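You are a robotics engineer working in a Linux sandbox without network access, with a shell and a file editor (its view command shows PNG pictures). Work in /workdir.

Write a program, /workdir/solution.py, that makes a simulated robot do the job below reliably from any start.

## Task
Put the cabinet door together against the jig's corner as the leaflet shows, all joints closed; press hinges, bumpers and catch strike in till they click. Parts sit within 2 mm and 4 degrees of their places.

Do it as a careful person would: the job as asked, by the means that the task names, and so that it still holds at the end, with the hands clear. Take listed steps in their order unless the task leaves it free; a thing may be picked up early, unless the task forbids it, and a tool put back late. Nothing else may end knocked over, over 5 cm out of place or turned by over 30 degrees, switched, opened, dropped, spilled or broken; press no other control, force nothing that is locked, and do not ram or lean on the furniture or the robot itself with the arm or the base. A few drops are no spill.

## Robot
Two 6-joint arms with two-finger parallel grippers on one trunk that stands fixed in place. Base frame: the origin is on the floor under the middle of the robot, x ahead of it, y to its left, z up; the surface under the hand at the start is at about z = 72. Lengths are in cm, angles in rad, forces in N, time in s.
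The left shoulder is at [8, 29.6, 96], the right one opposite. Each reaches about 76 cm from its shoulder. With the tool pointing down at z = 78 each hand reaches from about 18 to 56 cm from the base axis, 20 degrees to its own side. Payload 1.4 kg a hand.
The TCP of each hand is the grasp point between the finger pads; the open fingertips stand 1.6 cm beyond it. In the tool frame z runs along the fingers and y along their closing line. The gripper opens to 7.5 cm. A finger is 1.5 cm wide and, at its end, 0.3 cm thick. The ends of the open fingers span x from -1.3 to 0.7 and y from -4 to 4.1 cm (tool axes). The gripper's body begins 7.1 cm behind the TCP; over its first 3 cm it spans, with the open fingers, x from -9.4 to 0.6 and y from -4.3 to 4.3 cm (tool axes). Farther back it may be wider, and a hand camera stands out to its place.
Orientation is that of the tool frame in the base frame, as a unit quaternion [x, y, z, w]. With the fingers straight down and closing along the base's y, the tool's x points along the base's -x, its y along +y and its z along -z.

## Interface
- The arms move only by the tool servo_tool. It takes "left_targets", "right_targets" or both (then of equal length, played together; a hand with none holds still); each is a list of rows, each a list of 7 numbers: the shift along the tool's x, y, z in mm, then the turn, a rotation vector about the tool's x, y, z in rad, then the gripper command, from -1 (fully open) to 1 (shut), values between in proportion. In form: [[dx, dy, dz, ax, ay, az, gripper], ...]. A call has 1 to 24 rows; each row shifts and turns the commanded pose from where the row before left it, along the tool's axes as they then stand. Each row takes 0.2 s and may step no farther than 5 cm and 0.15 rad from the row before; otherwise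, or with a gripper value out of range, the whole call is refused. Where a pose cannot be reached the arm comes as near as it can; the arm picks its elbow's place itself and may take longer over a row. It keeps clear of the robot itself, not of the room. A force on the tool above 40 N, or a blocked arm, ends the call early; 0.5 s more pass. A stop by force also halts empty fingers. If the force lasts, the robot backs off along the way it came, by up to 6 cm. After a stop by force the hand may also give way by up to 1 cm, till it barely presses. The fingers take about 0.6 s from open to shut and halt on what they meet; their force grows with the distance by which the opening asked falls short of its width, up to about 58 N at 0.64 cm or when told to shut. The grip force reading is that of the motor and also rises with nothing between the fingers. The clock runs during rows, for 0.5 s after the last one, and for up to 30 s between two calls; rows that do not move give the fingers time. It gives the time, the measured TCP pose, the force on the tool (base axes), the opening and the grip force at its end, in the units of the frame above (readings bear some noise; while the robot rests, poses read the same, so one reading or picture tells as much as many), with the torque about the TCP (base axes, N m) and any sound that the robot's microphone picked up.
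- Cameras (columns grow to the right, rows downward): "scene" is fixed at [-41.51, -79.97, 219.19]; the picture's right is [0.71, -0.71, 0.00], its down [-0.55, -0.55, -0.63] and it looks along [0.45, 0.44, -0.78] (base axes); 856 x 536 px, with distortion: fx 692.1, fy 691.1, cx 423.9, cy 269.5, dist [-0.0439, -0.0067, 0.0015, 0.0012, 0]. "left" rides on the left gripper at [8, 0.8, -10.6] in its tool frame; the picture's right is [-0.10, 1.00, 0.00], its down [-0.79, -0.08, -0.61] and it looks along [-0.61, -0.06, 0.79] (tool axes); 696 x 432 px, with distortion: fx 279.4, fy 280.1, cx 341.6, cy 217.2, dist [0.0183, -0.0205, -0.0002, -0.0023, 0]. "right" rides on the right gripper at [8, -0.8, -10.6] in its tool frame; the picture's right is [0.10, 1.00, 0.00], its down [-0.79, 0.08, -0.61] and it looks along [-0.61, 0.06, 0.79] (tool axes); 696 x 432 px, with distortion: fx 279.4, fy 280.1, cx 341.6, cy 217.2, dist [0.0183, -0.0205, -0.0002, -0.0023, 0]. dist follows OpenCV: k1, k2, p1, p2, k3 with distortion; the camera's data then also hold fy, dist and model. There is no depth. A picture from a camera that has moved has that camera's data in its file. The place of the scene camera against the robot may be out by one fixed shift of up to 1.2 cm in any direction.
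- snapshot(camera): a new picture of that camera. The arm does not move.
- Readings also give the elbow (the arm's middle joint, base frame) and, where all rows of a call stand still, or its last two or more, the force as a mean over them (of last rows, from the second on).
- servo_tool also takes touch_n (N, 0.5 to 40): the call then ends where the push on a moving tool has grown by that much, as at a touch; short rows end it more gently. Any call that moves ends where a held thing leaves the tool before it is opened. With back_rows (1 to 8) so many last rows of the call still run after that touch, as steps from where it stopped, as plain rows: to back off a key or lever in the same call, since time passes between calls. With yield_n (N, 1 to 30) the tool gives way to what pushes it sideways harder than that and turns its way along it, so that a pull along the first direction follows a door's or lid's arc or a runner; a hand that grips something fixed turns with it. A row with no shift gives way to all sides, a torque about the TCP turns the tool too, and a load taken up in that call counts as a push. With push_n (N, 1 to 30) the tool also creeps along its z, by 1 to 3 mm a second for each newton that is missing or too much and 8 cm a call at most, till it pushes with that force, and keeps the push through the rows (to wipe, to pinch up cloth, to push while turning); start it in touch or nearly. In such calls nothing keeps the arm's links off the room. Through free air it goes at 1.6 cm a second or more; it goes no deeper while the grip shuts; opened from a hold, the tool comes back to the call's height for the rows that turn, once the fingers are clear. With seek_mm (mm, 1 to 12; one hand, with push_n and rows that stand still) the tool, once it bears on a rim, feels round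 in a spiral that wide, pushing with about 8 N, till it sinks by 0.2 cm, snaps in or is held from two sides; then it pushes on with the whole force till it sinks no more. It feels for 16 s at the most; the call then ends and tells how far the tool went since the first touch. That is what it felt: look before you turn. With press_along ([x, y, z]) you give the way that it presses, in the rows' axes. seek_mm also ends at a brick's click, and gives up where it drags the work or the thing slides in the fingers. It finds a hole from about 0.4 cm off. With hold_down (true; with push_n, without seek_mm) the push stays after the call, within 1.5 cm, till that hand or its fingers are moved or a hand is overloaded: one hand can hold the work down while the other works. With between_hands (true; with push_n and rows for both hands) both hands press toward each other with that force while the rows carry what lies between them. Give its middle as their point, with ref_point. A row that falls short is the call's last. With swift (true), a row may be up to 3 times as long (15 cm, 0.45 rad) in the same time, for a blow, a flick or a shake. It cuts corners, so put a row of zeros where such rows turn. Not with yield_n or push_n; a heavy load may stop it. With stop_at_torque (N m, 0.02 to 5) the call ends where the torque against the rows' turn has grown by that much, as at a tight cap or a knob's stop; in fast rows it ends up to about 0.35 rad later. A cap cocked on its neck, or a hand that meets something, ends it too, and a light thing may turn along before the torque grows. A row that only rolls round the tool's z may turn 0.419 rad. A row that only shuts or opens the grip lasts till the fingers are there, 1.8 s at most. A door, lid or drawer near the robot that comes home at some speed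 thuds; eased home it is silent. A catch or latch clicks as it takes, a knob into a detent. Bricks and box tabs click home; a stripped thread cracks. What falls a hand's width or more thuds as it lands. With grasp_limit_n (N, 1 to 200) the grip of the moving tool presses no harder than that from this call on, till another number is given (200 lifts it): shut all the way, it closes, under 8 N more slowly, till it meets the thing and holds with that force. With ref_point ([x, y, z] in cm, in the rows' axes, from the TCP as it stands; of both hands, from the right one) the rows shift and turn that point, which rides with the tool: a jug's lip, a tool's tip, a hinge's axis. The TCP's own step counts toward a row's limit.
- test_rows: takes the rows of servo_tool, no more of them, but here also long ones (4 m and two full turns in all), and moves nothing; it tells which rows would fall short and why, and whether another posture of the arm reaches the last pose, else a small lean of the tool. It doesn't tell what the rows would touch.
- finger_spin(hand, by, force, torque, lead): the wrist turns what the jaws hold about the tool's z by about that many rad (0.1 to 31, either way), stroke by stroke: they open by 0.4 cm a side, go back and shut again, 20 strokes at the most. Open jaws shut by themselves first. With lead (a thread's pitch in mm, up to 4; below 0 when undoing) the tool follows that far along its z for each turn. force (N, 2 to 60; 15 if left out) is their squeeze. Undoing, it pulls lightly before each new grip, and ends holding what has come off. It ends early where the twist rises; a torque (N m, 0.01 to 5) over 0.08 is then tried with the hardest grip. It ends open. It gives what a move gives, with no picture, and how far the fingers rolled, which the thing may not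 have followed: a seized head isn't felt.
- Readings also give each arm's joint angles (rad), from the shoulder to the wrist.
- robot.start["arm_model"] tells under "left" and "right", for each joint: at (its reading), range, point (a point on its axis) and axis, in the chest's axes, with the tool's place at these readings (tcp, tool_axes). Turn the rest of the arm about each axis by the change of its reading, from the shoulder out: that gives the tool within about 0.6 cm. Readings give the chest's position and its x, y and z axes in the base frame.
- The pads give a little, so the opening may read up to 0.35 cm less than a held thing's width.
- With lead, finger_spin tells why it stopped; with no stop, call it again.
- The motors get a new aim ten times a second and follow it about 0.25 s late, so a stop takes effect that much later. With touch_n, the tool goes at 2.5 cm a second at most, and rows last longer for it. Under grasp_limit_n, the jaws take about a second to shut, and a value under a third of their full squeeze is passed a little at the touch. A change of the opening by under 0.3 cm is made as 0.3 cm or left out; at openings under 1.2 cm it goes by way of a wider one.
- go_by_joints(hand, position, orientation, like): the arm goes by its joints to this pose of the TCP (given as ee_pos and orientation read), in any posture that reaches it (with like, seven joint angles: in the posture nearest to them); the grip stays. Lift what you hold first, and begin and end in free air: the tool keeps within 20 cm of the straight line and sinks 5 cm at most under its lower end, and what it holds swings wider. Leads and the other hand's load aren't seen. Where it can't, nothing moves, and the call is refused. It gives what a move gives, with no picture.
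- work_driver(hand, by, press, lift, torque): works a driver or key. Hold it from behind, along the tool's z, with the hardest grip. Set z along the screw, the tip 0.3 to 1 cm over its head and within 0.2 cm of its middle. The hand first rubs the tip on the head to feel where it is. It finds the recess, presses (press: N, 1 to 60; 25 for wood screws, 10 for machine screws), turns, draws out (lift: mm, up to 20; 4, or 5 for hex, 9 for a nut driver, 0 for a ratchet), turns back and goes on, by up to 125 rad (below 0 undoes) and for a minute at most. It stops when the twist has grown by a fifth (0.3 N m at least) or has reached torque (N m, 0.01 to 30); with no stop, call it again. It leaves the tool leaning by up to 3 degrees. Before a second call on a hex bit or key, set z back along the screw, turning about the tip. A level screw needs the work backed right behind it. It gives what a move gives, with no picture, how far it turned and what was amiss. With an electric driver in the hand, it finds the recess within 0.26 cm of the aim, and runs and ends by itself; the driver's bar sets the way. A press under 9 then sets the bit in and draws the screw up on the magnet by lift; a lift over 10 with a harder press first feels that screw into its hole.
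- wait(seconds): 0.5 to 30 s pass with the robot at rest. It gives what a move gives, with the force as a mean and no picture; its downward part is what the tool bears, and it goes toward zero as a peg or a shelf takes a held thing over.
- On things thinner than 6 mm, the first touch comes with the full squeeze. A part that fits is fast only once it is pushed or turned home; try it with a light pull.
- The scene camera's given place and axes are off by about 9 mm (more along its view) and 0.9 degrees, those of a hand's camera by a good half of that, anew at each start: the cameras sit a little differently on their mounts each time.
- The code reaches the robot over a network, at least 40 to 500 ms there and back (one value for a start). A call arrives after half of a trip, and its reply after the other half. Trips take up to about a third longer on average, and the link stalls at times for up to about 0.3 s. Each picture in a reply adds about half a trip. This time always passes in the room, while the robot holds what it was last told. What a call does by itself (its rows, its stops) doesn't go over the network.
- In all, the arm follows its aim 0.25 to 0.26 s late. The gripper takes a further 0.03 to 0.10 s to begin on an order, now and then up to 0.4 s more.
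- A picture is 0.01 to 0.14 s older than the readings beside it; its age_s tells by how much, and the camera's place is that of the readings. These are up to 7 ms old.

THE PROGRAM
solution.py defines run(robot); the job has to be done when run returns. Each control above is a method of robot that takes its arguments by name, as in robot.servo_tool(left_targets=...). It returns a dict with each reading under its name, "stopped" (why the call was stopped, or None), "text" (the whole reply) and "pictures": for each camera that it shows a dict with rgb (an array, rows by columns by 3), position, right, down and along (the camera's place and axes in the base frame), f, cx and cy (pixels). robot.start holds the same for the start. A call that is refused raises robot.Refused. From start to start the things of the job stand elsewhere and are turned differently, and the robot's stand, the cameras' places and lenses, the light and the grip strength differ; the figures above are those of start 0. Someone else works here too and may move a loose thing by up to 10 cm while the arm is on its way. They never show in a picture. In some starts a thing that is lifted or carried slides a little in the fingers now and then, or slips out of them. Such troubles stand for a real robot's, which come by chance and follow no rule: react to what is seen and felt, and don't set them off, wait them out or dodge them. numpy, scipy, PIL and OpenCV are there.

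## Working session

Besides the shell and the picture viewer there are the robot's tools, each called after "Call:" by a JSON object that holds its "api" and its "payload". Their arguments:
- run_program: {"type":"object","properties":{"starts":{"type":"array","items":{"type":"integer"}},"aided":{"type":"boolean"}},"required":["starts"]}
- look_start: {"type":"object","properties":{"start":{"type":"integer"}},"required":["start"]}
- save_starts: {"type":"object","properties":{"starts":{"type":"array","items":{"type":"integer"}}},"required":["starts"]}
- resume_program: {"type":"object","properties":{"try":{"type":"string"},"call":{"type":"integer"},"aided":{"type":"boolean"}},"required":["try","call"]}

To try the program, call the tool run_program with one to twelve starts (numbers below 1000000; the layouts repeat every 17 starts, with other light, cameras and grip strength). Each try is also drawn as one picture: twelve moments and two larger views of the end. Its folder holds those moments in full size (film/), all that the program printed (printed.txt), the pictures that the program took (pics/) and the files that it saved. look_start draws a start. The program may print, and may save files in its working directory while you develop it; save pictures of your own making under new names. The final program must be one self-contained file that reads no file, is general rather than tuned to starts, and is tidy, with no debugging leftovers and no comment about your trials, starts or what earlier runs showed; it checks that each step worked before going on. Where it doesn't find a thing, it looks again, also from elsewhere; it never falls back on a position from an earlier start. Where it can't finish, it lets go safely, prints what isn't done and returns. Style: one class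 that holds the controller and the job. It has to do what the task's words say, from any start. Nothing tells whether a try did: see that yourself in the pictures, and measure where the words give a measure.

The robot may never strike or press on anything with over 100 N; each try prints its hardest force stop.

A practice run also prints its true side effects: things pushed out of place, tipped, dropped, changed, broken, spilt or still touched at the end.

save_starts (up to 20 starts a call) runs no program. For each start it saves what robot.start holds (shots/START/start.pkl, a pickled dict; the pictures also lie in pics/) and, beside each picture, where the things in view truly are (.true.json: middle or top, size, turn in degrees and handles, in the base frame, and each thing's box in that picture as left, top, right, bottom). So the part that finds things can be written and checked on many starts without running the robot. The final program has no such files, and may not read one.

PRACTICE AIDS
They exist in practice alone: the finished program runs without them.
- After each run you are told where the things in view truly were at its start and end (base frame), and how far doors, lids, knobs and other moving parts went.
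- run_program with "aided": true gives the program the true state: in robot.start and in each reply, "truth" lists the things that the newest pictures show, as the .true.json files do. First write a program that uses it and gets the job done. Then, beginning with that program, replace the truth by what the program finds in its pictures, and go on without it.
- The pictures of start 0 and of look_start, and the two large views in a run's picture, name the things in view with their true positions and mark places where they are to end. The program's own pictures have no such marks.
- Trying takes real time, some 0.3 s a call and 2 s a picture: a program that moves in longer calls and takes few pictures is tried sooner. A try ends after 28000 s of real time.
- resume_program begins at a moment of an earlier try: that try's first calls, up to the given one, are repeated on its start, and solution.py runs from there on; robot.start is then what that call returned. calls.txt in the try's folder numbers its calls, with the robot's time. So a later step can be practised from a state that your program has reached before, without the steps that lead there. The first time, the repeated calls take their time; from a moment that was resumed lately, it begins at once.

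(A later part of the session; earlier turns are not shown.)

```bash
cd /workdir/dev/src; sed -n 1,390p 60_handle*
```

```text
    def survey(self):
        """Finds all parts and whatever is in the way, and lets the boards improve the calibration."""
        views = self.left.views + self.right.views
        leaflet = best_fit(LEAFLET, pose(grid([2], [-13, -11.5, -10], [BENCH])), views, loose(0.3, 0, 0, 1), 1)[0]
        self.things, self.wall = [thing_at(JIG, np.eye(4)), thing_at(LEAFLET, leaflet)], find_wall(views)
        self.anchors = self.things[:1]
        for kind in (*BOARDS, BLOCK):
            frame, score = self.spot(kind, views, BENCH_LOW, BENCH_HIGH, 3)[0]
            if score > 0.4:
                self.things.append(thing_at(kind, frame))
        for arm in self.arms:
            self.register(arm, [thing for thing in self.things[2:] if (thing.pose[1, 3] > 0) == (arm is self.left)])
        self.clutter = clutter(views, self.things, self.wall)
        views += self.sweep()
        for kind in (*BOARDS, *HARDWARE):
            if len(self.all(kind)) < (*BOARDS, *HARDWARE).count(kind):
                self.things.append(self.find(kind, views, BENCH_LOW, BENCH_HIGH) or self.search(kind))
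                self.clutter = clutter(views, self.things, self.wall)

    def others(self, *without):
        return [thing for thing in self.things if not any(thing is other for other in without)]

    def all(self, kind):
        return [thing for thing in self.things if thing.kind is kind]

    def sweep(self, distance=27):
        """Pictures of the whole bench from above."""
        return [view for spot in SWEEP for view in self.look(spot + np.zeros(3), distance)]

    def plain(self, kind, views, *without):
        """The views without the known things that could be taken for one of this kind."""
        alike = [thing for thing in self.others(*without) if thing.kind.colour in LOOK_ALIKE[kind.colour]]
        pieces = [piece for thing in alike for piece in placed(thing.kind, thing.pose)]
        pieces += FENCES + RACK if kind.colour == WOOD else wall_pieces(self.wall) if kind.colour != RUBBER else []
        return [masked(view, pieces) for view in views]

    def spot(self, kind, views, low, high, count):
        """Poses within these bounds at which the views seem to show a new thing of this kind, with their scores, the best first."""
        plain, fits = self.plain(kind, views), []
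        ground = self.heights(self.things[:2] if kind.rims is not None else [thing for thing in self.things if thing.kind.rims is not None])
        if kind is not HINGE:
            ground = np.where(self.clutter > 3.5, self.clutter, np.maximum(ground, 0.2 if kind is PLANK else BENCH))
        for guess in proposals(kind, plain, low, high, ground, count):
            if kind.rims is None:
                guesses = likely_poses(kind, plain, guess, 2.5 if kind is HINGE else 1)
            else:
                guesses = guess @ turned(Z, [0, 180][:2 // len(kind.turns)])
            fits.append(max((judged(kind, guess, views, plain) for guess in guesses), key=lambda fit: fit[1]))
        return sorted(fits, key=lambda fit: -fit[1])

    def find(self, kind, views, low, high):
        """A new thing of this kind within these bounds, or None. What the views leave in doubt gets a closer look."""
        best, least = None, 0.55
        for frame, score in self.spot(kind, views, low, high, 4):
            self.note("find", kind.name, round(score, 2), frame[:3, 3], frame[:3, 2])
            if 0.3 < score < 0.66 and least < 0.6:
                middle = apply(frame, [kind.middle])[0]
                frame, score = self.spot(kind, self.look(middle, viewing_distance(kind), 2), middle[:2] - 3, middle[:2] + 3, 1)[0]
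                self.note(" close", round(score, 2), frame[:3, 3], frame[:3, 2])
            if score > least:
                best, least = thing_at(kind, frame), score
        return best

    def search(self, kind):
        for distance in (32, 24):
            thing = self.find(kind, self.sweep(distance), BENCH_LOW, BENCH_HIGH)
            if thing:
                return thing
        raise RuntimeError(f"no {kind.name} is seen")

    def find_again(self, thing):
        """Looks for a thing where it was last, then round there, then all over the bench."""
        kind, middle = thing.kind, apply(thing.pose, [thing.kind.middle])[0] * [1, 1, 0] + Z
        views = self.look(middle, viewing_distance(kind) + 2, 2)
        frame, score = judged(kind, thing.pose, views, self.plain(kind, views, thing))
        self.note("again", kind.name, round(score, 2), frame[:3, 3])
        if kind.rims is None and score > 0.64:
            thing.pose = frame
            return
        others = self.things = self.others(thing)
        try:
            low, high = np.maximum(middle[:2] - 13, BENCH_LOW), np.minimum(middle[:2] + 13, BENCH_HIGH)
            thing.pose = (self.find(kind, views, low, high) or self.search(kind)).pose
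        finally:
            self.things = [*others, thing]

    # ------------------------------------------------------------ moving about and looking

    def heights(self, things):
        heights = np.full_like(self.clutter, BENCH)
        for thing in things:
            raise_map(heights, thing)
        return heights

    def relief(self, *without):
        """The height map of the bench, as grown() gives it, without these things and those in the hands."""
        return grown(np.maximum(self.clutter, self.heights(self.others(*without, self.left.held, self.right.held))))

    def travel(self, arm, goal):
        """Takes a hand through free air to a pose, with the other one out of its way."""
        other = self.right if arm is self.left else self.left
        if not other.parked:
            self.park(other)
        self.go(arm, goal)

    def go(self, arm, goal):
        load = apply(inv(arm.grasp), outline(arm.held.kind)) if arm.held else None
        for _ in range(3):
            arm.trim = arm.trim / 2
            free = self.move((arm, *route(arm, self.relief(), goal, load)[1:]), pace=2.5 if arm.held else 4)
            self.check_hold(arm)
            if self.reply["stopped"]:
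                raise RuntimeError(f"the {arm.hand} hand was {self.reply['stopped']}")
            if length(arm.tool[:3, 3] - goal[:3, 3]) > 1.5:
                self.rest(arm)
            if length(arm.tool[:3, 3] - goal[:3, 3]) <= 1.5:
                return
            self.note("OFF", twist_between(goal, arm.tool), free)
            if free:
                self.anchor(arm)
        raise RuntimeError(f"the {arm.hand} hand doesn't get where it is sent")

    def check_hold(self, arm):
        if arm.held and arm.opening < 0.5:
            raise RuntimeError(f"the {arm.held.kind.name} has slipped out")

    def look(self, point, distance, count=1):
        """Pictures of a point from about this distance, from as steeply above as can be, each from another side."""
        relief, views = self.relief(), []
        attitudes, distances = np.tile(ATTITUDES, (2, 1, 1)), np.repeat([distance, distance + 7], len(ATTITUDES))
        stands = pose(point) @ attitudes @ pose(-np.array([8, 0, -10.6]) - np.outer(distances, SIGHT))
        sights = apply(attitudes, [SIGHT])[:, 0]
        rays_back = point + 0.5 * Z - sights[:, None] * np.arange(1, 12)[:, None]
        costs = 8 * (1 + sights[:, 2]) + distances / 3 + 3 * (under(relief, rays_back)[..., 0] > rays_back[..., 2]).any(1)
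        costs = np.where(stands[:, 2, 3] > 6, costs, np.inf)
        costs = costs + [np.where(room(arm, relief, stands, arm.opening) > 0.45, strain(arm, stands), np.inf) for arm in self.arms]
        for _ in range(count):
            effort = [np.abs(joints_for(arm, stands) - arm.joints).max(1) / 2 + arm.parked for arm in self.arms]
            side, best = np.unravel_index((costs + effort).argmin(), costs.shape)
            if np.isinf(costs[side, best]):
                break
            self.travel(self.arms[side], stands[best])
            views.append(self.snapshot(self.arms[side]))
            costs += 6 * np.exp(-(length(sights - sights[best]) / 0.5) ** 2)
        return views

    def refit(self, thing, views, freedom, reach=0.6):
        """The pose near a thing's own that new pictures show it at, or None if it isn't there."""
        kind = exposed(thing, self.relief(thing))
        if kind.rims is not None:
            hardware = [piece for other in self.things if other.kind.rims is None for piece in placed(other.kind, other.pose)]
            views = [masked(view, hardware) for view in views]
        plain = self.plain(kind, views, thing)
        frame, score, share = fitted(kind, thing.pose, views, plain, freedom, reach)
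        if max(project(view, apply(frame, kind.points))[1].mean() for view in plain) < 0.4:
            score = max(score, share - 0.17)
        self.note("  fit", thing.kind.name, round(score, 2), round(share, 2), twist_between(thing.pose, frame), frame[:3, 3])
        return frame if score > (0.28 if kind.rims is None else 0.42) else None

    def confirm(self, thing, views, freedom=None, reach=0.6):
        """Updates a thing's pose from new pictures; true if it is there."""
        if freedom is None:
            freedom = loose(0.6, 0, 0, 4 if thing.kind.rims is not None else 10 * (abs(thing.pose[2, 2]) < 0.9 or thing.kind is HINGE))
        frame = self.refit(thing, views, freedom, reach)
        if frame is not None:
            shift_to(thing, frame)
        return frame is not None

    def correction(self, view, spot):
        """The small move that puts a view right, by what it shows round a spot of the jig and of the boards fast in it."""
        rims = []
        for thing in self.anchors:
            points, directions = np.moveaxis(exposed(thing, self.relief(thing)).rims, 1, 0)
            rims.append(np.stack([apply(thing.pose, points) - spot, directions @ thing.pose[:3, :3].T], 1))
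        hiding = [piece for thing in self.others(*self.anchors) for piece in placed(thing.kind, thing.pose)]
        frame, share = fit_edges(SimpleNamespace(colour=WOOD, rims=np.concatenate(rims)), pose(spot), [masked(view, hiding)],
                                 loose(0.2, 0.25, 0.4, 0.4), 0.5)
        self.note("  anchor %.2f" % share, twist_between(pose(spot), frame) * np.repeat([1, 57], 3))
        return pose(spot) @ inv(frame) if share > 0.35 else np.eye(4)

    def gauge(self, thing, arm=None):
        """Measures where a board lies in the jig, from where this hand is or else from above."""
        def shown(views, reach):
            for view in views:
                view.pose = self.correction(view, thing.pose[:3, 3]) @ view.pose
            return self.confirm(thing, views, reach=reach)

        if not (arm and shown([self.snapshot(arm)], 0.6) or shown(self.look(thing.pose[:3, 3], 24, 2), 1.2)):
            raise RuntimeError(f"the {thing.kind.name} isn't where it was")

    def note(self, *words):
        print(f"[{self.reply['time']:.0f}]", *words)

    # ------------------------------------------------------------ carrying

    def stages(self, thing, relief):
        """Poses at which the thing could be put down for a new grip: on flat, free places before the robot.

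        Hardware stays off the jig, but it may wait on the finished door: a bumper on the planks, the rest on the rails.
        """
        kind, places = thing.kind, grid(np.arange(-24, 0, 2.5), np.arange(-55.4, 26, 2.3), [0])
        places[:, 2] = under(relief, places)[:, 0]
        places = places[under(relief, places)[:, 5] < places[:, 2] + 0.7]
        x, _, z = places.T
        on_door = self.all(CATCH_STILE)[0].home & (np.abs(x + 11.5) < 3) & (np.abs(z - (1.22 if kind is BUMPER else 1.9)) < 0.05)
        on_floor, chosen = np.isclose(z, BENCH, atol=0.01) | np.isclose(z, 0, atol=0.01), []
        for index, rest in enumerate(kind.rests[:1 if kind is BUMPER else None]):
            poses = pose(places)[:, None] @ turned(Z, np.arange(0, 360, 30)) @ rest
            points, feet = apply(poses, outline(kind)), apply(rest, outline(kind))[:, 2] < 0.3
            ground = under(relief, points) - z[:, None, None, None]
            fits = on_floor[:, None] & (points[..., 0].min(-1) > -29) & (kind.rims is not None or ~near_jig(points, 2.5))
            fits |= on_door[:, None] & (index == 0)
            fits &= (ground[..., 3].max(-1) < 0.05) & (ground[..., feet, 0].min(-1) > -0.05)
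            worth = np.where(fits.any(1), fits.mean(1), -9) - 0.02 * length(places - apply(base_of(self.left), [[37, 0, 72]]))
            for _ in range(5):
                best = worth.argmax()
                chosen.append(poses[best][fits[best]])
                worth[length(places - places[best]) < max(9, length(kind.points[:, :2]).max())] = -99
        return np.concatenate(chosen)

    def plan(self, thing, goals, penalties, aside=False, skews=(0,), spacing=7.5):
        """The first step of the cheapest way to one of the goals: the hand, its grasp and opening, and where to let go.

        A thing that is to go aside, or is taken askew by one of these angles about the vertical, is only laid down again.
        """
        kind, (grasps, costs, widths) = thing.kind, grasps_of(thing.kind, spacing)
        relief, around = self.relief(thing), self.relief()
        turns, blind, (lie, sink) = kind.turns, 6 if kind is HINGE else 14, levelled(thing)
        goals, penalties = (goals[:, None] @ turns).reshape(-1, 4, 4), np.repeat(penalties, len(turns))

        def holding(frames, relief, spare, blindness=0):
            tools = frames[:, None] @ grasps
            efforts = np.full((2, *tools.shape[:2]), np.inf)
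            for (arm, effort), width in itertools.product(zip(self.arms, efforts), np.unique(widths)):
                level = (widths == width) & (np.abs(tools[..., 2, 1]) < 0.3)
                effort[level] = awkwardness(arm, relief, tools[level], min(width + spare, FULL_OPENING))
            return efforts + blindness * (kind.rims is None) * (1 + tools[..., 2, :3] @ RAY) ** 2

        def taking(skew):
            pivot = pose(apply(thing.pose, [4.4 * Z if kind is HINGE else kind.middle])[0])
            starts = pivot @ turned(Z, skew) @ inv(pivot) @ lie @ turns
            spares = np.array([0.6, 1.1, 1.9]) + abs(skew) * length(kind.points).max() ** 0.5 / 42
            extra = 30 * (starts[:, None] @ grasps)[..., 2, 1] ** 2 + abs(skew) / 8 + costs
            extra = np.where(np.isinf(holding(starts, relief, 0)) | (widths < 1.3) & (skew != 0), np.inf, extra)
            return np.stack([holding(starts, around, spare, blind) + extra for spare in spares], 1), starts, spares, skew

        takes, starts, spares, skew = min(map(taking, skews), key=lambda way: way[0].min())
        first = takes.min((1, 2))
        if np.isinf(first.min()):
            return None
        stops, remaining, holds = goals, penalties, holding(goals, relief, 0.35, 4)
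        if kind.rims is None:
            holds += (12 if kind is HINGE else 24) * (1 + (goals[:, None] @ grasps)[..., 2, 2])
        if aside or skew or (first[:, None] + holds + remaining[:, None]).min() > 17:
            stages = self.stages(thing, relief)
            between_holds = holding(stages, relief, 1.1, 1)
            stops, holds = np.concatenate([goals, stages]), np.concatenate([holds, between_holds], 1)
            retakes = between_holds + blind * (kind.rims is None) * (1 + (stages[:, None] @ grasps)[..., 2, :3] @ RAY) ** 2 + costs + 8
            remaining = np.r_[penalties, np.full(len(stages), np.inf)]
            for _ in range(3):
                remaining[len(goals):] = (retakes + (holds + remaining[:, None]).min(1)[:, None]).min((0, 2))
            remaining[:len(goals)] += np.inf if aside or skew else 0
            remaining[(skew != 0) & (np.abs(stops[:, 2, 2] - thing.pose[2, 2]) > 0.3)] = np.inf
        total = first[:, None] + holds + remaining[:, None]
        side, stop, grasp = np.unravel_index(total.argmin(), total.shape)
        spare, start = np.unravel_index(takes[side, :, :, grasp].argmin(), takes.shape[1:3])
        self.note("plan", kind.name, self.arms[side].hand[0], "%.1f = %.1f+%.1f+%.1f+%.1f" % (total.min(), first[side, grasp] - costs[grasp], costs[grasp], holds[side, stop, grasp], remaining[stop]), "GOAL" if stop < len(goals) else "stage", stops[stop][:3, 3].round(1), stops[stop][2, 2].round(1),
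                  "z", (starts[start] @ grasps[grasp])[:3, 2].round(2), (stops[stop] @ grasps[grasp])[:3, 2].round(2), "cam", (starts[start] @ grasps[grasp])[2, 0].round(1), (stops[stop] @ grasps[grasp])[2, 0].round(1), "w", widths[grasp], spares[spare].round(1), "SKEW %d" % skew if skew else "")
        if np.isinf(total.min()):
            return None
        return SimpleNamespace(arm=self.arms[side], take=inv(thing.pose) @ pose(-sink * Z) @ starts[start] @ grasps[grasp],
                               grasp=grasps[grasp], width=widths[grasp], opening=widths[grasp] + spares[spare],
                               askew=skew != 0, release=stops[stop], last=stop < len(goals), cost=total.min())

    def descend(self, arm, goal, height):
        """Brings the tool straight down to the goal, correcting it at this height; returns how far off it stays."""
        self.move((arm, pose(height * Z) @ goal), pace=1)
        self.settle(arm, pose(height * Z) @ goal)
        self.move((arm, goal), pace=0.4)
        return length(arm.tool[:3, 3] - goal[:3, 3])

    def hover(self, arm, tool, height):
        """The pose this high over another, or as high as the arm gets."""
        poses = pose(np.linspace(height, 2, 8)[:, None] * Z) @ tool
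        return poses[np.argmax(slack(joints_for(arm, poses)) > 0.04)]

    def touch(self, arm, tool):
        """Lowers the tool till it bears lightly on what it should meet at this pose; returns how much higher that is."""
        self.descend(arm, pose(-0.6 * Z) @ tool, 1.3)
        if arm.tool[2, 3] < tool[2, 3] - 0.35:
            self.move((arm, pose(-1.1 * Z) @ tool), pace=0.4)
        return arm.tool[2, 3] - tool[2, 3]

    def relax(self, arm):
        """Takes the force off the tool where it is."""
        arm.lead = np.zeros(6)
        self.move((arm, arm.tool))

    def lift(self, arm, height):
        self.move((arm, self.hover(arm, arm.tool, height)), pace=1)

    def pick(self, thing, step):
        """Takes a thing as planned; false if it lies too far from where the plan had it."""
        arm, before, kind = step.arm, thing.pose, thing.kind
        self.set_fingers(step.opening, arm)
        for looked in (False, True):
            tool = thing.pose @ step.take
            self.travel(arm, self.hover(arm, tool, max(5 + 2.5 * min(tool[2, 0], 0), top_of(thing) + 1 - tool[2, 3] - lowest(tool))))
            seen = self.confirm(thing, [self.snapshot(arm)], loose(0.6, 0.1, 2, 10) if kind is HINGE else None)
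            if not seen and not looked:
                self.find_again(thing)
            if length(twist_between(before, thing.pose) * [1, 1, 0, 2.5, 2.5, 2.5]) > 0.7:
                return False
            if seen:
                break
        tool, heights = thing.pose @ step.take, apply(thing.pose, kind.points)[:, 2]
        tips = tool[2, 3] + lowest(tool)
        height = min(heights.max() - tips, 1.5) + 0.4
        if kind is BUMPER and tips < heights.min() + 0.6:
            self.descend(arm, tool, height)
            thing.pose = pose(self.touch(arm, pose((heights.min() - tips) * Z) @ tool) * Z) @ thing.pose
            self.note(" ground", thing.pose[2, 3] - before[2, 3])
            self.confirm(thing, [self.snapshot(arm)])
            tool, height = thing.pose @ step.take, 0.6
        self.descend(arm, tool, height)
        if self.settle(arm, tool, 0.15) > 0.5:
            raise RuntimeError(f"the fingers don't get round the {kind.name}")
        off = inv(tool) @ arm.tool
        self.set_fingers(0, arm)
        self.note(" closed", arm.opening, twist_between(tool, arm.tool))
        if abs(arm.opening + 0.1 - step.width) > (1 if step.askew else 0.35):
            self.set_fingers(step.opening, arm)
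            raise RuntimeError(f"the fingers missed the {kind.name}")
        arm.held, arm.grasp, arm.origin = thing, step.grasp @ pose(off[:3, 3] * (X + Z), rotvec(off) * Y), thing.pose
        self.lift(arm, 4)
        self.check_grasp(arm)
        return True

    def check_grasp(self, arm):
        """Measures how the thing lies in the fingers. How far a small one is from the camera cannot be seen."""
        thing, zero = arm.held, np.zeros(3)
        size = length(thing.kind.points).max()
        pivot = 0.08 if size > 2 else 0.05 * (1 - (arm.grasp[2, :3] @ RAY) ** 2)
        freedom = np.array([[*0.3 * np.cross(Y, RAY), *zero], [*min(0.3, size / 50) * RAY, *zero], [*0.03 * Y, *zero],
                            [*zero, *0.005 * X], [*zero, *pivot * Y], [*zero, *0.005 * Z]]) @ np.kron(np.eye(2), arm.tool[:3, :3].T)
        found = self.confirm(thing, [self.snapshot(arm)], freedom @ carried(apply(arm.tool, [Z])[0], thing.pose[:3, 3]).T)
        arm.grasp = inv(thing.pose) @ arm.tool
        self.note(" in hand", found, arm.opening, arm.grasp[:3, 3])
        self.check_hold(arm)

    def release(self, arm):
        """Lets go of the held thing where it is, and lifts the hand clear."""
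        self.relax(arm)
        thing, arm.held = arm.held, None
        self.set_fingers(arm.opening + 0.7, arm)
        self.lift(arm, np.clip(top_of(thing) - arm.tool[2, 3] + 3, 4, 6))

    def put(self, arm, place):
        thing = arm.held
        self.travel(arm, self.hover(arm, place @ arm.grasp, 3))
        self.check_grasp(arm)
        higher = self.touch(arm, place @ arm.grasp)
        self.note(" put", round(higher, 2), twist_between(place, thing.pose))
        self.release(arm)
        thing.pose = nudged(place, twist_between(place, thing.pose) * [1, 1, 0, 0, 0, 1])

    def fetch(self, thing, goals, penalties, aside=False):
        """Takes a thing in a grasp that gets it to one of the goals, putting it down on the way as needed."""
        for count in range(8):
            step = self.plan(thing, goals, penalties, aside)
            if step is None and thing.kind.rims is not None:
                self.loosen(thing, goals, 1.5 + count)
                continue
            step = step or self.plan(thing, goals, penalties, aside, np.arange(-60, 61, 10), 3)
            if step is None:
                break
            if self.pick(thing, step):
                if step.last or aside:
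                    return step
                self.put(step.arm, step.release)
                if step.askew:
                    self.find_again(thing)
        raise RuntimeError(f"no hand gets the {thing.kind.name} to its place")

    def loosen(self, thing, goals, least):
        """Draws a board that no hand can take to a goal, by at least this much, to the nearest place where one can."""
        kind, relief = thing.kind, self.relief(thing)
        grasps, costs, widths = grasps_of(kind, 7.5)
        shifts = np.multiply.outer(least + np.array([0, 1.5, 3.5, 6, 8.5]), apply(turned(Z, np.arange(0, 360, 22.5)), [X])).reshape(-1, 3)
```

```bash
cd /workdir/dev/src; sed -n 391,780p 60_handle*; cat 99*
```

```text
        edge = apply(thing.pose, outline(kind))
        swept = edge + np.multiply.outer(np.linspace(0.4, 1, 6), shifts)[:, :, None]
        ground = under(relief, edge)[:, 0].max()
        shifts = shifts[(under(relief, swept)[..., 1].max((0, 2)) < ground + 0.05) & (swept[-1, :, :, 0].min(1) > -30)]
        tools = (pose(shifts)[:, None] @ thing.pose @ kind.turns)[:, :, None] @ grasps
        ends = (goals[:, None] @ kind.turns).reshape(-1, 1, 4, 4) @ grasps
        efforts = np.min([awkwardness(arm, relief, tools, widths[0] + 1.1) + costs
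                          + awkwardness(arm, relief, ends, widths[0] + 0.35).min(0, initial=15) for arm in self.arms],
                         (0, 2, 3), initial=np.inf)
        if np.isinf(efforts).all():
            raise RuntimeError(f"no hand gets at the {kind.name}")
        self.drag(thing, shifts[(efforts + 0.6 * length(shifts)).argmin()])
        self.find_again(thing)

    # ------------------------------------------------------------ hardware

    def insert(self, step, stile, seat):
        """Feels the held part into its hole, a point in the stile's frame, by drawing it across toward the jig's corner."""
        arm, thing, before = step.arm, step.arm.held, self.clicks
        tip, upright = thing.kind.points[:, 2].min() * Z, pose(turn=rotvec(inv(stile.pose) @ step.release))
        above = self.hover(arm, step.release @ arm.grasp, 3)
        if stile.kind is CATCH_STILE:
            self.travel(arm, above)
            self.gauge(stile, arm)
        self.travel(arm, above)
        self.check_grasp(arm)
        closing = unit((step.release @ arm.grasp)[:3, 1] * (X + Y))
        way, side, _ = turned(Z, np.clip((np.degrees(np.arctan2(closing[0], -closing[1])) + 45) % 180 - 45, 15, 75))[:3, :3].T
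        frame, aim = stile.pose, np.zeros(3)

        def tool_at(shift, turn=(0, 0, 0)):
            return pose(shift + aim) @ frame @ pose(seat, turn) @ upright @ pose(-tip) @ arm.grasp

        def offset():
            return apply(thing.pose, [tip])[0] - apply(frame, [seat])[0]

        self.touch(arm, tool_at(-0.9 * way))
        for attempt, aside in enumerate((0, 0, 0.12, -0.12, 0, 0.22, -0.22, 0.06, -0.06, 0.33, -0.33)):
            view = self.snapshot(arm)
            seen = self.refit(stile, [view], loose(0.4, 0.4, 0.5, 1))
            frame = frame if seen is None else seen
            if attempt == 0:
                thing.pose = pose(-offset()[2] * Z) @ thing.pose
                self.confirm(thing, [view], np.array([[*0.3 * np.cross(closing, Z), 0, 0, 0]]), 0.4)
                arm.grasp = inv(thing.pose) @ arm.tool
            level, start = offset()[2], aside * side - 0.35 * way
            self.note(" at", offset() @ np.array([way, side, Z]).T, "way", way, "turn", np.degrees(rotvec(thing.pose @ inv(frame @ upright))))
            self.relax(arm)
            self.move((arm, pose(0.6 * Z) @ arm.tool, tool_at(start + 0.5 * (side + way) + 1.2 * Z), tool_at(start + 0.5 * Z),
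                       tool_at(start - 0.15 * Z)), pace=0.4)
            self.note(" touched", aside, offset() @ np.array([way, side, Z]).T)
            self.move((arm, tool_at(start - 0.3 * Z)), force=0.7 * way - 2 * Z)
            for drag in (1.3, 2, 3):
                self.move((arm, tool_at(start + drag * 0.45 * way - 0.45 * Z)), pace=0.1, force=drag * way - 2 * Z)
                self.note(" swept", offset() @ np.array([way, side, Z]).T)
                if offset()[2] < level - 0.12 or offset() @ way > 0.25:
                    break
            for wiggle in np.radians([0 * Z, 5 * Z, -5 * Z, 3 * side, -3 * side, 3 * way, -3 * way]):
                if level + 0.42 * tip[2] < offset()[2] < level - 0.12:
                    self.move((arm, tool_at(offset() - aim - 0.5 * Z, wiggle)), pace=0.4, force=0.7 * way - 2.5 * Z)
                    self.note(" wiggled", offset() @ np.array([way, side, Z]).T)
            self.check_hold(arm)
            if offset()[2] < level + 0.42 * tip[2] or self.clicks > before:
                shift_to(stile, pose(np.minimum(offset(), 0) * (X + Y)) @ stile.pose)
                return
            aim -= 0.5 * (offset() @ side - aside) * side
        raise RuntimeError(f"the {thing.kind.name} doesn't go into its hole")

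    def bear_down(self, arm, tool):
        """Presses straight down at a pose, harder and harder till there is a click.

        An arm that is long held far off its command counts as blocked, so the hardest push is a short one.
        A held part would slide in the fingers under that, so only bare fingertips give it.
        """
        before = self.clicks
        give = np.abs(bearing(arm, forward(arm.hand, joints_for(arm, tool)), Z) / STIFFNESS).max()
        for force in np.linspace(6, min(0.16 / give, 22), 4):
            free = self.move((arm, tool), force=-force * Z)
            self.note(" press", round(force), twist_between(tool, arm.tool)[:3], self.reply[f"{arm.hand}_ft_force"])
            if self.clicks > before or not free:
                return
        if not arm.held:
            self.play((arm, reachable_steps(arm.command, self.commands(arm, np.array([tool, tool]), -48 * Z)[[-1] * 8])))
            self.note(" jab", twist_between(tool, arm.tool)[:3], self.reply[f"{arm.hand}_ft_force"])

    def fingertips_on(self, thing, spots, attitudes=ATTITUDES, opening=0):
        """The hand that can best bear down on each of these spots of a thing, and its pose with the fingertips at the origin."""
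        tips = apply(attitudes, finger_points(0, FINGER[:1], np.linspace(0, 1, 5)).reshape(-1, 3))
        weights = np.exp(-4 * (tips[..., 2:] - tips[..., 2:].min(1, keepdims=True)))
        pads = (tips * weights).sum(1) / weights.sum(1) * (X + Y) + np.outer(lowest(attitudes), Z)
        bases, relief = pose(-pads) @ attitudes, self.relief(thing)
        tools = pose(spots)[:, None] @ bases
        levers = length(apply(bases, [WRIST + LINKS[4]])[:, 0, :2])
        costs = [(awkwardness(arm, relief, tools, opening) + 9 * (room(arm, relief - 9, pose([-1, 0, -5]) @ tools, 0) < 0.3)).max(0)
                 + levers + 10 * attitudes[:, 2, 1] ** 2 + 3 * arm.parked + np.abs(joints_for(arm, tools[0]) - arm.joints).max(1)
                 for arm in self.arms]
        side, best = np.unravel_index(np.argmin(costs), np.shape(costs))
        self.note(" fingertips", side, attitudes[best][:3, 2].round(2), np.min(costs).round(1))
        if np.isinf(np.min(costs)):
            raise RuntimeError(f"no hand can bear down on the {thing.kind.name}")
        return self.arms[side], bases[best]

    def press(self, thing, stile):
        """Presses a piece of hardware home with the fingertips: on its head, or on a hinge's plate either side of its arm."""
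        if thing.kind is HINGE:
            top, attitudes, opening = [-0.6, 0, 0.4], aimed(0, 0, 0, *grid([0, 180], np.arange(-45, 61, 5)).T), 3.6
        else:
            top, attitudes, opening = (thing.kind.points[:, 2].max() + 0.2) * Z, ATTITUDES, 0
        spot = apply(thing.pose, [top])
        arm, base = self.fingertips_on(thing, spot, attitudes, opening)
        tool = pose(spot[0]) @ base
        self.set_fingers(3.6, arm)
        self.travel(arm, self.hover(arm, tool, 3))
        view = self.snapshot(arm)
        seen = self.refit(stile, [view], loose(0.6, 0.4, 0, 2), 0.8)
        if seen is not None:
            view.pose, tool = stile.pose @ inv(seen) @ view.pose, seen @ inv(stile.pose) @ tool
        if self.refit(thing, [view], loose(0.1, 0, 0, 0)) is None:
            raise RuntimeError(f"the {thing.kind.name} isn't in its hole")
        self.set_fingers(opening, arm)
        self.descend(arm, pose(-0.2 * Z) @ tool, 0.9)
        self.bear_down(arm, pose(-0.3 * Z) @ tool)
        self.relax(arm)
        self.lift(arm, min(top_of(thing) - spot[0, 2] + 4, 8))

    def drag(self, thing, shift):
        """Draws a board over the bench with the fingertips pressed on its middle."""
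        top = apply(thing.pose, [thing.kind.half[2] * Z + 0.8 * X * (thing.kind is CATCH_STILE)])[0]
        arm, base = self.fingertips_on(thing, [top, top + shift])
        self.set_fingers(0, arm)
        self.travel(arm, self.hover(arm, pose(top) @ base, 3))
        self.touch(arm, pose(top) @ base)
        start, way = arm.tool, unit(shift)
        self.move((arm, pose(-0.4 * Z) @ start), force=-6 * Z)
        for pull in (2, 3.5, 5):
            self.move((arm, pose(shift - 0.4 * Z) @ start), pace=0.5, force=pull * way - 6 * Z)
            self.note(" dragged", shift, twist_between(start, arm.tool))
            if (arm.tool - start)[:3, 3] @ way > length(shift) - 0.3:
                break
        self.move((arm, pose(-0.2 * Z) @ arm.tool), force=-4 * Z)
        self.relax(arm)
        shift_to(thing, pose((arm.tool - start)[:3, 3] * (X + Y)) @ thing.pose)
        self.lift(arm, 4)

    # ------------------------------------------------------------ pushing

    def behind(self, thing, way, travel):
        """Brings the shut fingertips down behind a board; returns the hand and the pose at which they would meet it."""
        kind, relief, around = thing.kind, self.relief(thing), self.relief()
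        along, side = np.round(way @ thing.pose[:3, :3]), np.cross(Z, way)
        piece = min(kind.pieces, key=lambda piece: (piece @ along).min())
        face = apply(thing.pose, [along * (piece @ along).min()])[0]
        floor = max(under(around, face - 0.7 * way)[0], 0) + 0.3
        tips = apply(ATTITUDES, gripper_points(0)[0][:176]) + np.outer(floor - lowest(ATTITUDES), Z)[:, None]
        ahead = np.where(tips[..., 2] < apply(thing.pose, piece)[:, 2].max() + 0.1, tips @ way, -9)
        lead, touching = ahead.max(1), ahead > ahead.max(1, keepdims=True) - 0.05
        middle = (tips @ side * touching).sum(1) / touching.sum(1)
        width = np.where(touching, tips @ side - middle[:, None], 0).max(1)
        overhang = lead - ahead.max(1, where=tips[..., 2] < floor + 0.4, initial=-9)
        asides = np.array([[0.3], [0.8]])
        tools = pose(face * (X + Y) - np.outer(lead, way) - np.outer(middle, side) + np.outer(floor - lowest(ATTITUDES), Z)
                     - asides[..., None] * (X + Y - np.abs(way))) @ ATTITUDES
        starts, ends = pose(-0.7 * way) @ tools, pose((travel - 0.8) * way) @ tools
        costs = np.array([awkwardness(arm, around, starts, 0) + awkwardness(arm, relief, ends, 0, 1) + 2 * arm.parked
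                          + np.abs(joints_for(arm, starts) - arm.joints).max(-1) / 2 for arm in self.arms])
        costs += 4 * (1 + ATTITUDES[:, 2, 2]) + 20 * overhang - width + asides
        hand, *best = np.unravel_index(costs.argmin(), costs.shape)
        if np.isinf(costs.min()):
            raise RuntimeError(f"no hand can push the {kind.name}")
        arm, tool = self.arms[hand], tools[tuple(best)]
        self.note(" push", kind.name, way, arm.hand, "cost", costs.min().round(1), "tool", tool[:3, 2], tool[:3, 0], "aside", best[0], "travel %.2f" % travel)
        self.set_fingers(0, arm)
        self.travel(arm, self.hover(arm, pose(-0.7 * way) @ tool, 3))
        self.descend(arm, pose(-0.7 * way) @ tool, 0.6)
        return arm, tool

    def push(self, thing, way, force):
        """Pushes a board along x or y to its goal: till it stands against this force, or with no force by sight."""
        start, travel = thing.pose, (thing.goal - thing.pose)[:3, 3] @ way
        if not force and travel < -0.2:
            return
        arm, tool = self.behind(thing, way, travel)
        end = pose(travel * way) @ tool

        def short():
            return (end - arm.tool)[:3] @ np.r_[FINGERTIP, 1] @ way

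        if force:
            self.move((arm, end), pace=0.5, force=way)
            self.move((arm, end), force=force * way)
            self.note(" pushed", twist_between(end, arm.tool))
        else:
            aim = pose(-0.45 * way) @ end
            self.move((arm, aim), pace=0.4)
            thing.pose = pose(max(travel - short(), 0) * way) @ start
            view, tip = self.snapshot(arm), apply(arm.tool, [FINGERTIP])[0]
            end = pose((0.05 + (tip - apply(self.correction(view, tip), [tip])[0]) @ way) * way) @ end
            while 0.04 < short() and (aim - end)[:3, 3] @ way < 1.5:
                aim = pose(np.clip(0.7 * short(), 0.06, 0.4) * way) @ aim
                self.move((arm, aim), pace=0.4)
                self.note("  short %.2f" % short(), twist_between(aim, arm.tool)[:3])
        shift_to(thing, pose(max(travel - max(short(), 0), 0) * way + way[0] * (thing.goal - start)[2, 3] * Z) @ start)
        self.move((arm, pose(-0.5 * way) @ arm.tool), pace=1)
        self.lift(arm, 4)
        self.gauge(thing, arm)

    # ------------------------------------------------------------ the steps of the job

    def let_go(self):
        """Frees the hands and lifts them; a held thing is laid down where it was taken from."""
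        for arm in self.arms:
            if arm.held and arm.opening > 0.5 and not arm.held.home:
                self.relax(arm)
                self.lift(arm, 4)
                self.put(arm, arm.origin)
            elif arm.held:
                self.release(arm)
            elif arm.tool[2, 3] < 8:
                self.relax(arm)
                self.lift(arm, 4)

    def attempt(self, step, thing, *details):
        """Does a step with a thing. If it fails, the hands let go, the thing is looked for, and the step begins anew."""
        for count in range(4):
            try:
                if count:
                    self.let_go()
                    if thing.home:
                        return
                    self.find_again(thing)
                return step(thing, *details)
            except self.troubles as error:
                self.note("FAILED", repr(error))
                if count == 3:
                    raise

    def choose(self, kind, goals):
        """Of the loose things of a kind, the one that lies on top and is the easiest to take to a goal."""
        def effort(thing):
            step = self.plan(thing, goals, np.zeros(len(goals)))
            return (step.cost if step else 99) - 30 * top_of(thing) * (kind is PLANK)

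        things = [thing for thing in self.all(kind) if not thing.home]
        return min(things, key=effort) if len(things) > 1 else things[0]

    def put_aside(self, thing):
        """Takes a piece of hardware off the jig."""
        _, stile, seat = next(row for row in SEATS if row[0] is thing.kind)
        goal = next(row[1] for row in DOOR if row[0] is stile) @ pose([seat])
        step = self.fetch(thing, goal, np.zeros(1), aside=True)
        self.put(step.arm, step.release)

    def seated(self, thing):
        """Whether a board is in its place; if it doesn't seem so, it is measured again from above."""
        def within():
            self.note("SEATED", thing.kind.name, twist_between(thing.goal, thing.pose) * np.repeat([1, 57], 3))
            play = 0.5 if thing.kind is PLANK else 0.3
            return (np.abs(twist_between(thing.goal, thing.pose)) < [play, play, 0.3, 0.1, 0.1, 0.04]).all()

        if not within():
            self.gauge(thing)
        return within()

    def fit_board(self, thing, offsets, pushes):
        """Lays a board into the jig and pushes it home."""
        goal = thing.goal
        off = min(length(twist_between(goal, frame) * np.repeat([1, 15], 3)) for frame in thing.pose @ thing.kind.turns)
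        if off > length(offsets[0]) + 0.5:
            step = self.fetch(thing, pose(offsets) @ goal, np.arange(len(offsets)))
            self.put(step.arm, step.release)
            self.gauge(thing, step.arm)
        thing.pose = min(thing.pose @ thing.kind.turns, key=lambda frame: length(rotvec(frame @ inv(goal))))
        for _ in range(2):
            for way, force in pushes:
                self.push(thing, way, force)
            if self.seated(thing):
                thing.pose, thing.home = goal, True
                return
        raise RuntimeError(f"the {thing.kind.name} doesn't go home")

    def mount(self, thing, stile, seat):
        """Puts a piece of hardware into its hole and presses it home."""
        before = self.clicks
        try:
            step = self.fetch(thing, pose([[0, 0, 0 if thing.kind is HINGE else 0.4]]) @ stile.pose @ pose(seat), np.zeros(1))
            self.insert(step, stile, seat)
            if thing.kind is HINGE and self.clicks == before:
                self.bear_down(step.arm, pose(-0.2 * Z) @ step.arm.tool)
            self.release(step.arm)
            thing.pose = stile.pose @ pose(seat)
            for _ in range(2):
                if self.clicks == before:
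                    self.press(thing, stile)
        finally:
            thing.home = self.clicks > before
        if not thing.home:
            raise RuntimeError(f"the {thing.kind.name} doesn't click in")

    def clear_jig(self):
        for thing in self.things[2:]:
            if thing.kind in HARDWARE and near_jig(apply(thing.pose, thing.kind.points), 0):
                self.attempt(self.put_aside, thing)

    def build(self):
        for kind, goal, offsets, pushes in DOOR[sum(thing.home for thing in self.things):]:
            thing = self.choose(kind, pose(offsets) @ goal)
            thing.goal = goal
            self.attempt(self.fit_board, thing, offsets, pushes)
            if len(self.anchors) < 3:
                self.anchors.append(thing)
            self.checkpoint(f"b{sum(thing.home for thing in self.things)}")

    def fit_hardware(self):
        for kind, stile, seat in SEATS[sum(len(thing.riders) for thing in self.things):]:
            stile = self.all(stile)[0]
            thing = self.choose(kind, stile.pose @ pose([seat]))
            self.attempt(self.mount, thing, stile, np.array(seat))
            thing.pose = stile.pose @ pose(seat)
            stile.riders.append(thing)
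            self.checkpoint(f"h{sum(len(thing.riders) for thing in self.things)}")

    def checkpoint(self, name):
        pass

    def close_up(self):
        """Pushes the frame together again, as fitting the hardware may have drawn it apart, and measures it."""
        hinge_stile, catch_stile = self.all(HINGE_STILE) + self.all(CATCH_STILE)
        for _ in range(3):
            try:
                self.gauge(catch_stile)
                for stile, way in ((hinge_stile, Y), (catch_stile, Y), (catch_stile, X)):
                    self.push(stile, way, 5)
                rail = min(self.all(RAIL), key=lambda rail: rail.pose[1, 3])
                self.gauge(rail)
                if rail.pose[1, 3] < rail.goal[1, 3] - 0.25:
                    self.push(rail, Y, 0)
                if all(map(self.seated, (hinge_stile, rail, catch_stile))):
                    return
            except self.troubles as error:
                self.note("FAILED", repr(error))
                self.let_go()
        raise RuntimeError("the frame's joints don't stay closed")

    def park(self, arm):
        side = HANDS[arm.hand]
        self.go(arm, base_of(arm) @ aimed(26, 50 * side, 92, 35 * side))
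        arm.parked = True

    def leave(self):
        """Frees the hands after a failure. What cannot be laid back is lowered onto whatever is under it."""
        with contextlib.suppress(*self.troubles):
            self.let_go()
        for arm in self.arms:
            with contextlib.suppress(*self.troubles):
                if arm.held:
                    points = apply(arm.held.pose, outline(arm.held.kind))
                    self.touch(arm, pose((under(self.relief(), points)[:, 0] - points[:, 2]).max() * Z) @ arm.tool)
                    self.release(arm)

    def run(self):
        try:
            self.calibrate_cameras()
            self.calibrate_arms()
            self.survey()
            self.checkpoint("cal")
            self.clear_jig()
            self.checkpoint("clear")
            self.build()
            self.fit_hardware()
            self.close_up()
            print("The door is together, and its hardware has clicked in.")
        except self.troubles as error:
            missing = [kind.name for kind in (*BOARDS, *HARDWARE)]
            for thing in self.things:
                if thing.home:
                    missing.remove(thing.kind.name)
            print(f"Not done: {error}. Still to be fitted: {', '.join(missing) or 'nothing'}.")
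            self.checkpoint("x")
            self.leave()
        self.checkpoint("end")
        for arm in self.arms:
            with contextlib.suppress(*self.troubles):
                self.park(arm)


def run(robot):
    DoorJob(robot).run()
```

```bash
cd /workdir/dev; cat devrun.py; cat lg.sh; cat ed.py; cat v2.py; cat d1.py
```

```text
import os; os.environ['OPENBLAS_NUM_THREADS']='1'
import pickle,time,sys,io,json,zlib
import numpy as np,cv2
cv2.setNumThreads(1)
import door
from door import *
np.set_printoptions(precision=2,suppress=True,linewidth=220)
KINDS={v.name:v for v in vars(door).values() if isinstance(v,SimpleNamespace) and hasattr(v,'pieces')}
T0=time.time();LIMIT=[8500]
class Late(BaseException): pass
class Rec:
    def __init__(s,robot,n=0):
        s._r=robot; s.start=robot.start; s.Refused=robot.Refused; s.n=n; s.log=[]
    def __getattr__(s,name):
        f=getattr(s._r,name)
        def g(**kw):
            if time.time()-T0>LIMIT[0]: LIMIT[0]=1e9; raise Late
            r=f(**kw); s.n+=1
            odd=[l for l in r.get('text','').partition('chest axes')[2].split('\n')[1:] if l and not l.startswith('stops so far')]
            if odd: print('  [%s] TEXT'%r.get('time'),' | '.join(odd)[:300])
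            return r
        return g
class P(pickle.Pickler):
    def persistent_id(s,o):
        if isinstance(o,SimpleNamespace) and hasattr(o,'pieces') and KINDS.get(getattr(o,'name',0)) is o: return o.name
        if isinstance(o,Rec): return 'robot'
class U(pickle.Unpickler):
    def persistent_load(s,i): return None if i=='robot' else KINDS[i]
def dump(o,f):
    with open(f,'wb') as h: P(h).dump(o)
def undump(f): return U(open(f,'rb')).load()
def save(job,name):
    d=dict(job.__dict__); d.pop('troubles'); d['reply']={k:v for k,v in d['reply'].items() if k!='pictures'}
    if name!='cal':
        for a in job.arms: a.views=[]
    dump((job.robot.n,d),f'ck_{name}.pkl'); print('CHECKPOINT',name,'call',job.robot.n,'t',job.reply.get('time'))
def restore(path,robot,cls=DoorJob):
    n,d=undump(path); job=cls.__new__(cls); job.__dict__.update(d); job.robot=Rec(robot,n) if robot is not None else None
    for a in job.arms:
        for k,v in dict(force=np.zeros(3),point=FINGERTIP,origin=None).items(): a.__dict__.setdefault(k,v)
    job.__dict__.setdefault('clicks',0)
    job.__dict__.setdefault('anchors',job.things[:1])
    for t in job.things: t.__dict__.setdefault('riders',[]); t.__dict__.setdefault('home',False)
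    for t in job.things:
        if 'goal' not in t.__dict__: t.goal=min((g for k,g,_,_ in DOOR if k is t.kind),key=lambda g:length((g-t.pose)[:3,3]),default=None) if t.home else None
    job.troubles=(RuntimeError,ValueError,cv2.error)+((robot.Refused,) if robot is not None else ())
    if robot is not None: job.read(robot.start)
    return job
def layout(robot):
    """which of the 17 layouts, by the folder's name"""
    i=int(os.getcwd().split('start')[-1])%17
    return i,pickle.load(open('/workdir/dev/lay.pkl','rb'))[i]
def things(j):
    for t in j.things[2:]: print('  ',t.kind.name,apply(t.pose,[t.kind.middle])[0],'z',t.pose[:3,2],'yaw %.0f'%np.degrees(np.arctan2(t.pose[1,1],t.pose[0,1])))
def door7(robot):
    j=restore('/workdir/runs/022_start7/ck_d.pkl',robot);k=restore('/workdir/runs/025_start7/ck_cal.pkl',None)
    j.wall=k.wall;j.clutter=k.clutter;j.things+=[t for t in k.things if t.kind.rims is None]
    j.all(CATCH_STILE)[0].pose=pose([-20.25,-14,.95]);j.all(HINGE_STILE)[0].pose=pose([-2.75,-14,.95])
    return j
def ck(j,name): j.read(j.robot.wait(seconds=.5)); save(j,name)
def keep(j):
    """keeps the data of all views; the pictures are in pics/"""
    snap=DoorJob.snapshot
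    def s(self,arm):
        v=snap(self,arm)
        with open('views.pkl','ab') as h: P(h).dump(({k:x for k,x in vars(v).items() if k not in('rgb','tones','clear')},arm.bench,arm.mount,[(t.kind,t.pose.copy(),t.home) for t in self.things],self.reply['time']))
        return v
    DoorJob.snapshot=s
    def note(self,*w):
        print(f"[{self.reply['time']:.0f}]",*w)
        if w[0]=='FAILED' and 'RuntimeError' not in w[1]: traceback.print_exc(file=sys.stdout)
    DoorJob.note=note
    DoorJob.checkpoint=lambda self,name:(ck(self,name),print('  cpu %.0f rss %d'%(time.process_time(),resource.getrusage(0).ru_maxrss//1024)),things(self) if name in('cal','x') else 0,traceback.print_exc(file=sys.stdout) if name=='x' else 0)
import resource,glob,traceback
def views(run):
    """[(view,things,time)], pictures loaded on demand by load(view)"""
    out=[];h=open(f'/workdir/runs/{run}/views.pkl','rb')
    pics=sorted(glob.glob(f'/workdir/runs/{run}/pics/*.png'),key=lambda f:int(f.split('/')[-1].split('_')[0]))
    while True:
        try: d,bench,mount,ts,t=U(h).load()
        except EOFError: break
        v=SimpleNamespace(**d,bench=bench,mount=mount,time=t,things=[SimpleNamespace(kind=k,pose=f,home=o,riders=[]) for k,f,o in ts]);out.append(v)
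    for v,f in zip(out[::-1],pics[::-1]): v.file=f
    return out
def load(v):
    if not hasattr(v,'rgb'):
        v.rgb=cv2.imread(v.file)[:,:,::-1].copy();v.clear=clear_of_gripper(v,v.mount)
        if v.bench is not None: v.tones=toned(v.rgb,v.bench)
    return v
def whole(robot):
    j=DoorJob(Rec(robot)); keep(j)
    try: j.run()
    except (Exception,Late):
        traceback.print_exc(file=sys.stdout); ck(j,'crash')
    print('\n'*40+'END cpu %.0f wall %.0f'%(time.process_time(),time.time()-T0),'home',''.join(t.kind.name[0] for t in j.things if t.home))
#!/bin/sh
# lg.sh run t0 t1
awk -v a=$2 -v b=$3 '{ if (match($0,/^\[[0-9]+\]/)) t=substr($0,2,RLENGTH-2)+0; if (t>=a && t<=b && $0!="") print }' /workdir/runs/$1/printed.txt | sed 's/  */ /g; s/\[ /[/g; s/ \]/]/g; s/-0\. /0 /g; s/-0\.\]/0]/g; s/0\. /0 /g' | cut -c1-${4:-200}
import re
D='/workdir/dev/src/'
def sub(f,a,b,n=1):
    s=open(D+f).read(); assert a in s,(f,a); open(D+f,'w').write(s.replace(a,b) if n==0 else s.replace(a,b,n))
def fn(f,name,new):
    """replace a function or method by name"""
    s=open(D+f).read()
    m=re.search(r'^( *)(@staticmethod\n *)?def '+name+r'\(.*?(?=^\1(?:def |@|# ---|class |[A-Z_]+[ ,].*=)|^[^ \n]|\Z)',s,re.S|re.M); assert m,(f,name)
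    tail=m[0][len(m[0].rstrip('\n')):]
    open(D+f,'w').write(s[:m.start()]+(new.strip('\n')+tail if new.strip() else '')+s[m.end():])
def add(f,new):
    s=open(D+f).read(); open(D+f,'w').write(s.rstrip('\n')+'\n'+new.rstrip('\n')+'\n')
from devrun import *
from view import grid as show
def bright(im): return np.clip(255*(im/255.*(90/max(np.median(im),20)))**.8,0,255).astype(np.uint8)
def over(v,ts=None,s=1,kinds=None):
    load(v);im=cv2.resize(bright(v.rgb),None,fx=s,fy=s,interpolation=cv2.INTER_CUBIC)
    for t in (v.things if ts is None else ts):
        k,f=t.kind,t.pose
        if kinds and k.name not in kinds: continue
        e=silhouette(v,k.pieces,inv(v.pose)@f) if k.rims is None else k.rims
        sp,ok=project(v,apply(f,e[:,0]))
        for p in (sp[ok]+.5)*s-.5: cv2.circle(im,(int(round(p[0])),int(round(p[1]))),int(s>1.5),(255,0,0),-1)
    return im
if __name__=='__main__':
    V=views(sys.argv[1])
    if len(sys.argv)==2: print([(i,round(v.time),v.hand[0]) for i,v in enumerate(V)]);sys.exit()
    T=[float(a) for a in sys.argv[2:]]; W=[min(V,key=lambda v:abs(v.time-t)) for t in T]
    show([over(v) for v in W],min(2,len(W)) if len(W)<5 else 3,1 if len(W)<5 else .75,labels=['%.0f'%v.time for v in W])
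from devrun import *
import sys
def show(j,f='/workdir/v/a.png',without=None):
    r=j.relief()[...,0]
    im=np.clip((r+0.6)/6,0,1)**.5*255
    im=cv2.applyColorMap(im.astype(np.uint8),cv2.COLORMAP_VIRIDIS)[::-1,::-1]
    cv2.imwrite(f,cv2.resize(im,None,fx=1.3,fy=1.3,interpolation=cv2.INTER_NEAREST))
if __name__=='__main__':
  for run,ck_ in (('037_start39','b4'),('037_start45','b4')):
    j=restore(f'/workdir/runs/{run}/ck_{ck_}.pkl',None)
    t=[t for t in j.all(PLANK) if not t.home][0]
    print(t.pose)
    kind=t.kind;grasps,costs,widths=grasps_of(kind,7.5)
    relief,around=j.relief(t),j.relief()
    tools=(t.pose@kind.turns)[:,None]@grasps
    print('level',np.abs(tools[...,2,1]).min())
    for arm in j.arms:
        for rel,sp in ((relief,0),(around,.6),(around,1.1),(around,1.9)):
            r=room(arm,rel,tools,4.4+sp); print(arm.hand,sp,r.max(),(r>0.1).sum())
    show(j,f'/workdir/v/{run[-2:]}.png')
  cv2.imwrite('/workdir/v/a.png',np.vstack([cv2.imread(f'/workdir/v/{n}.png') for n in (39,45)]))
```

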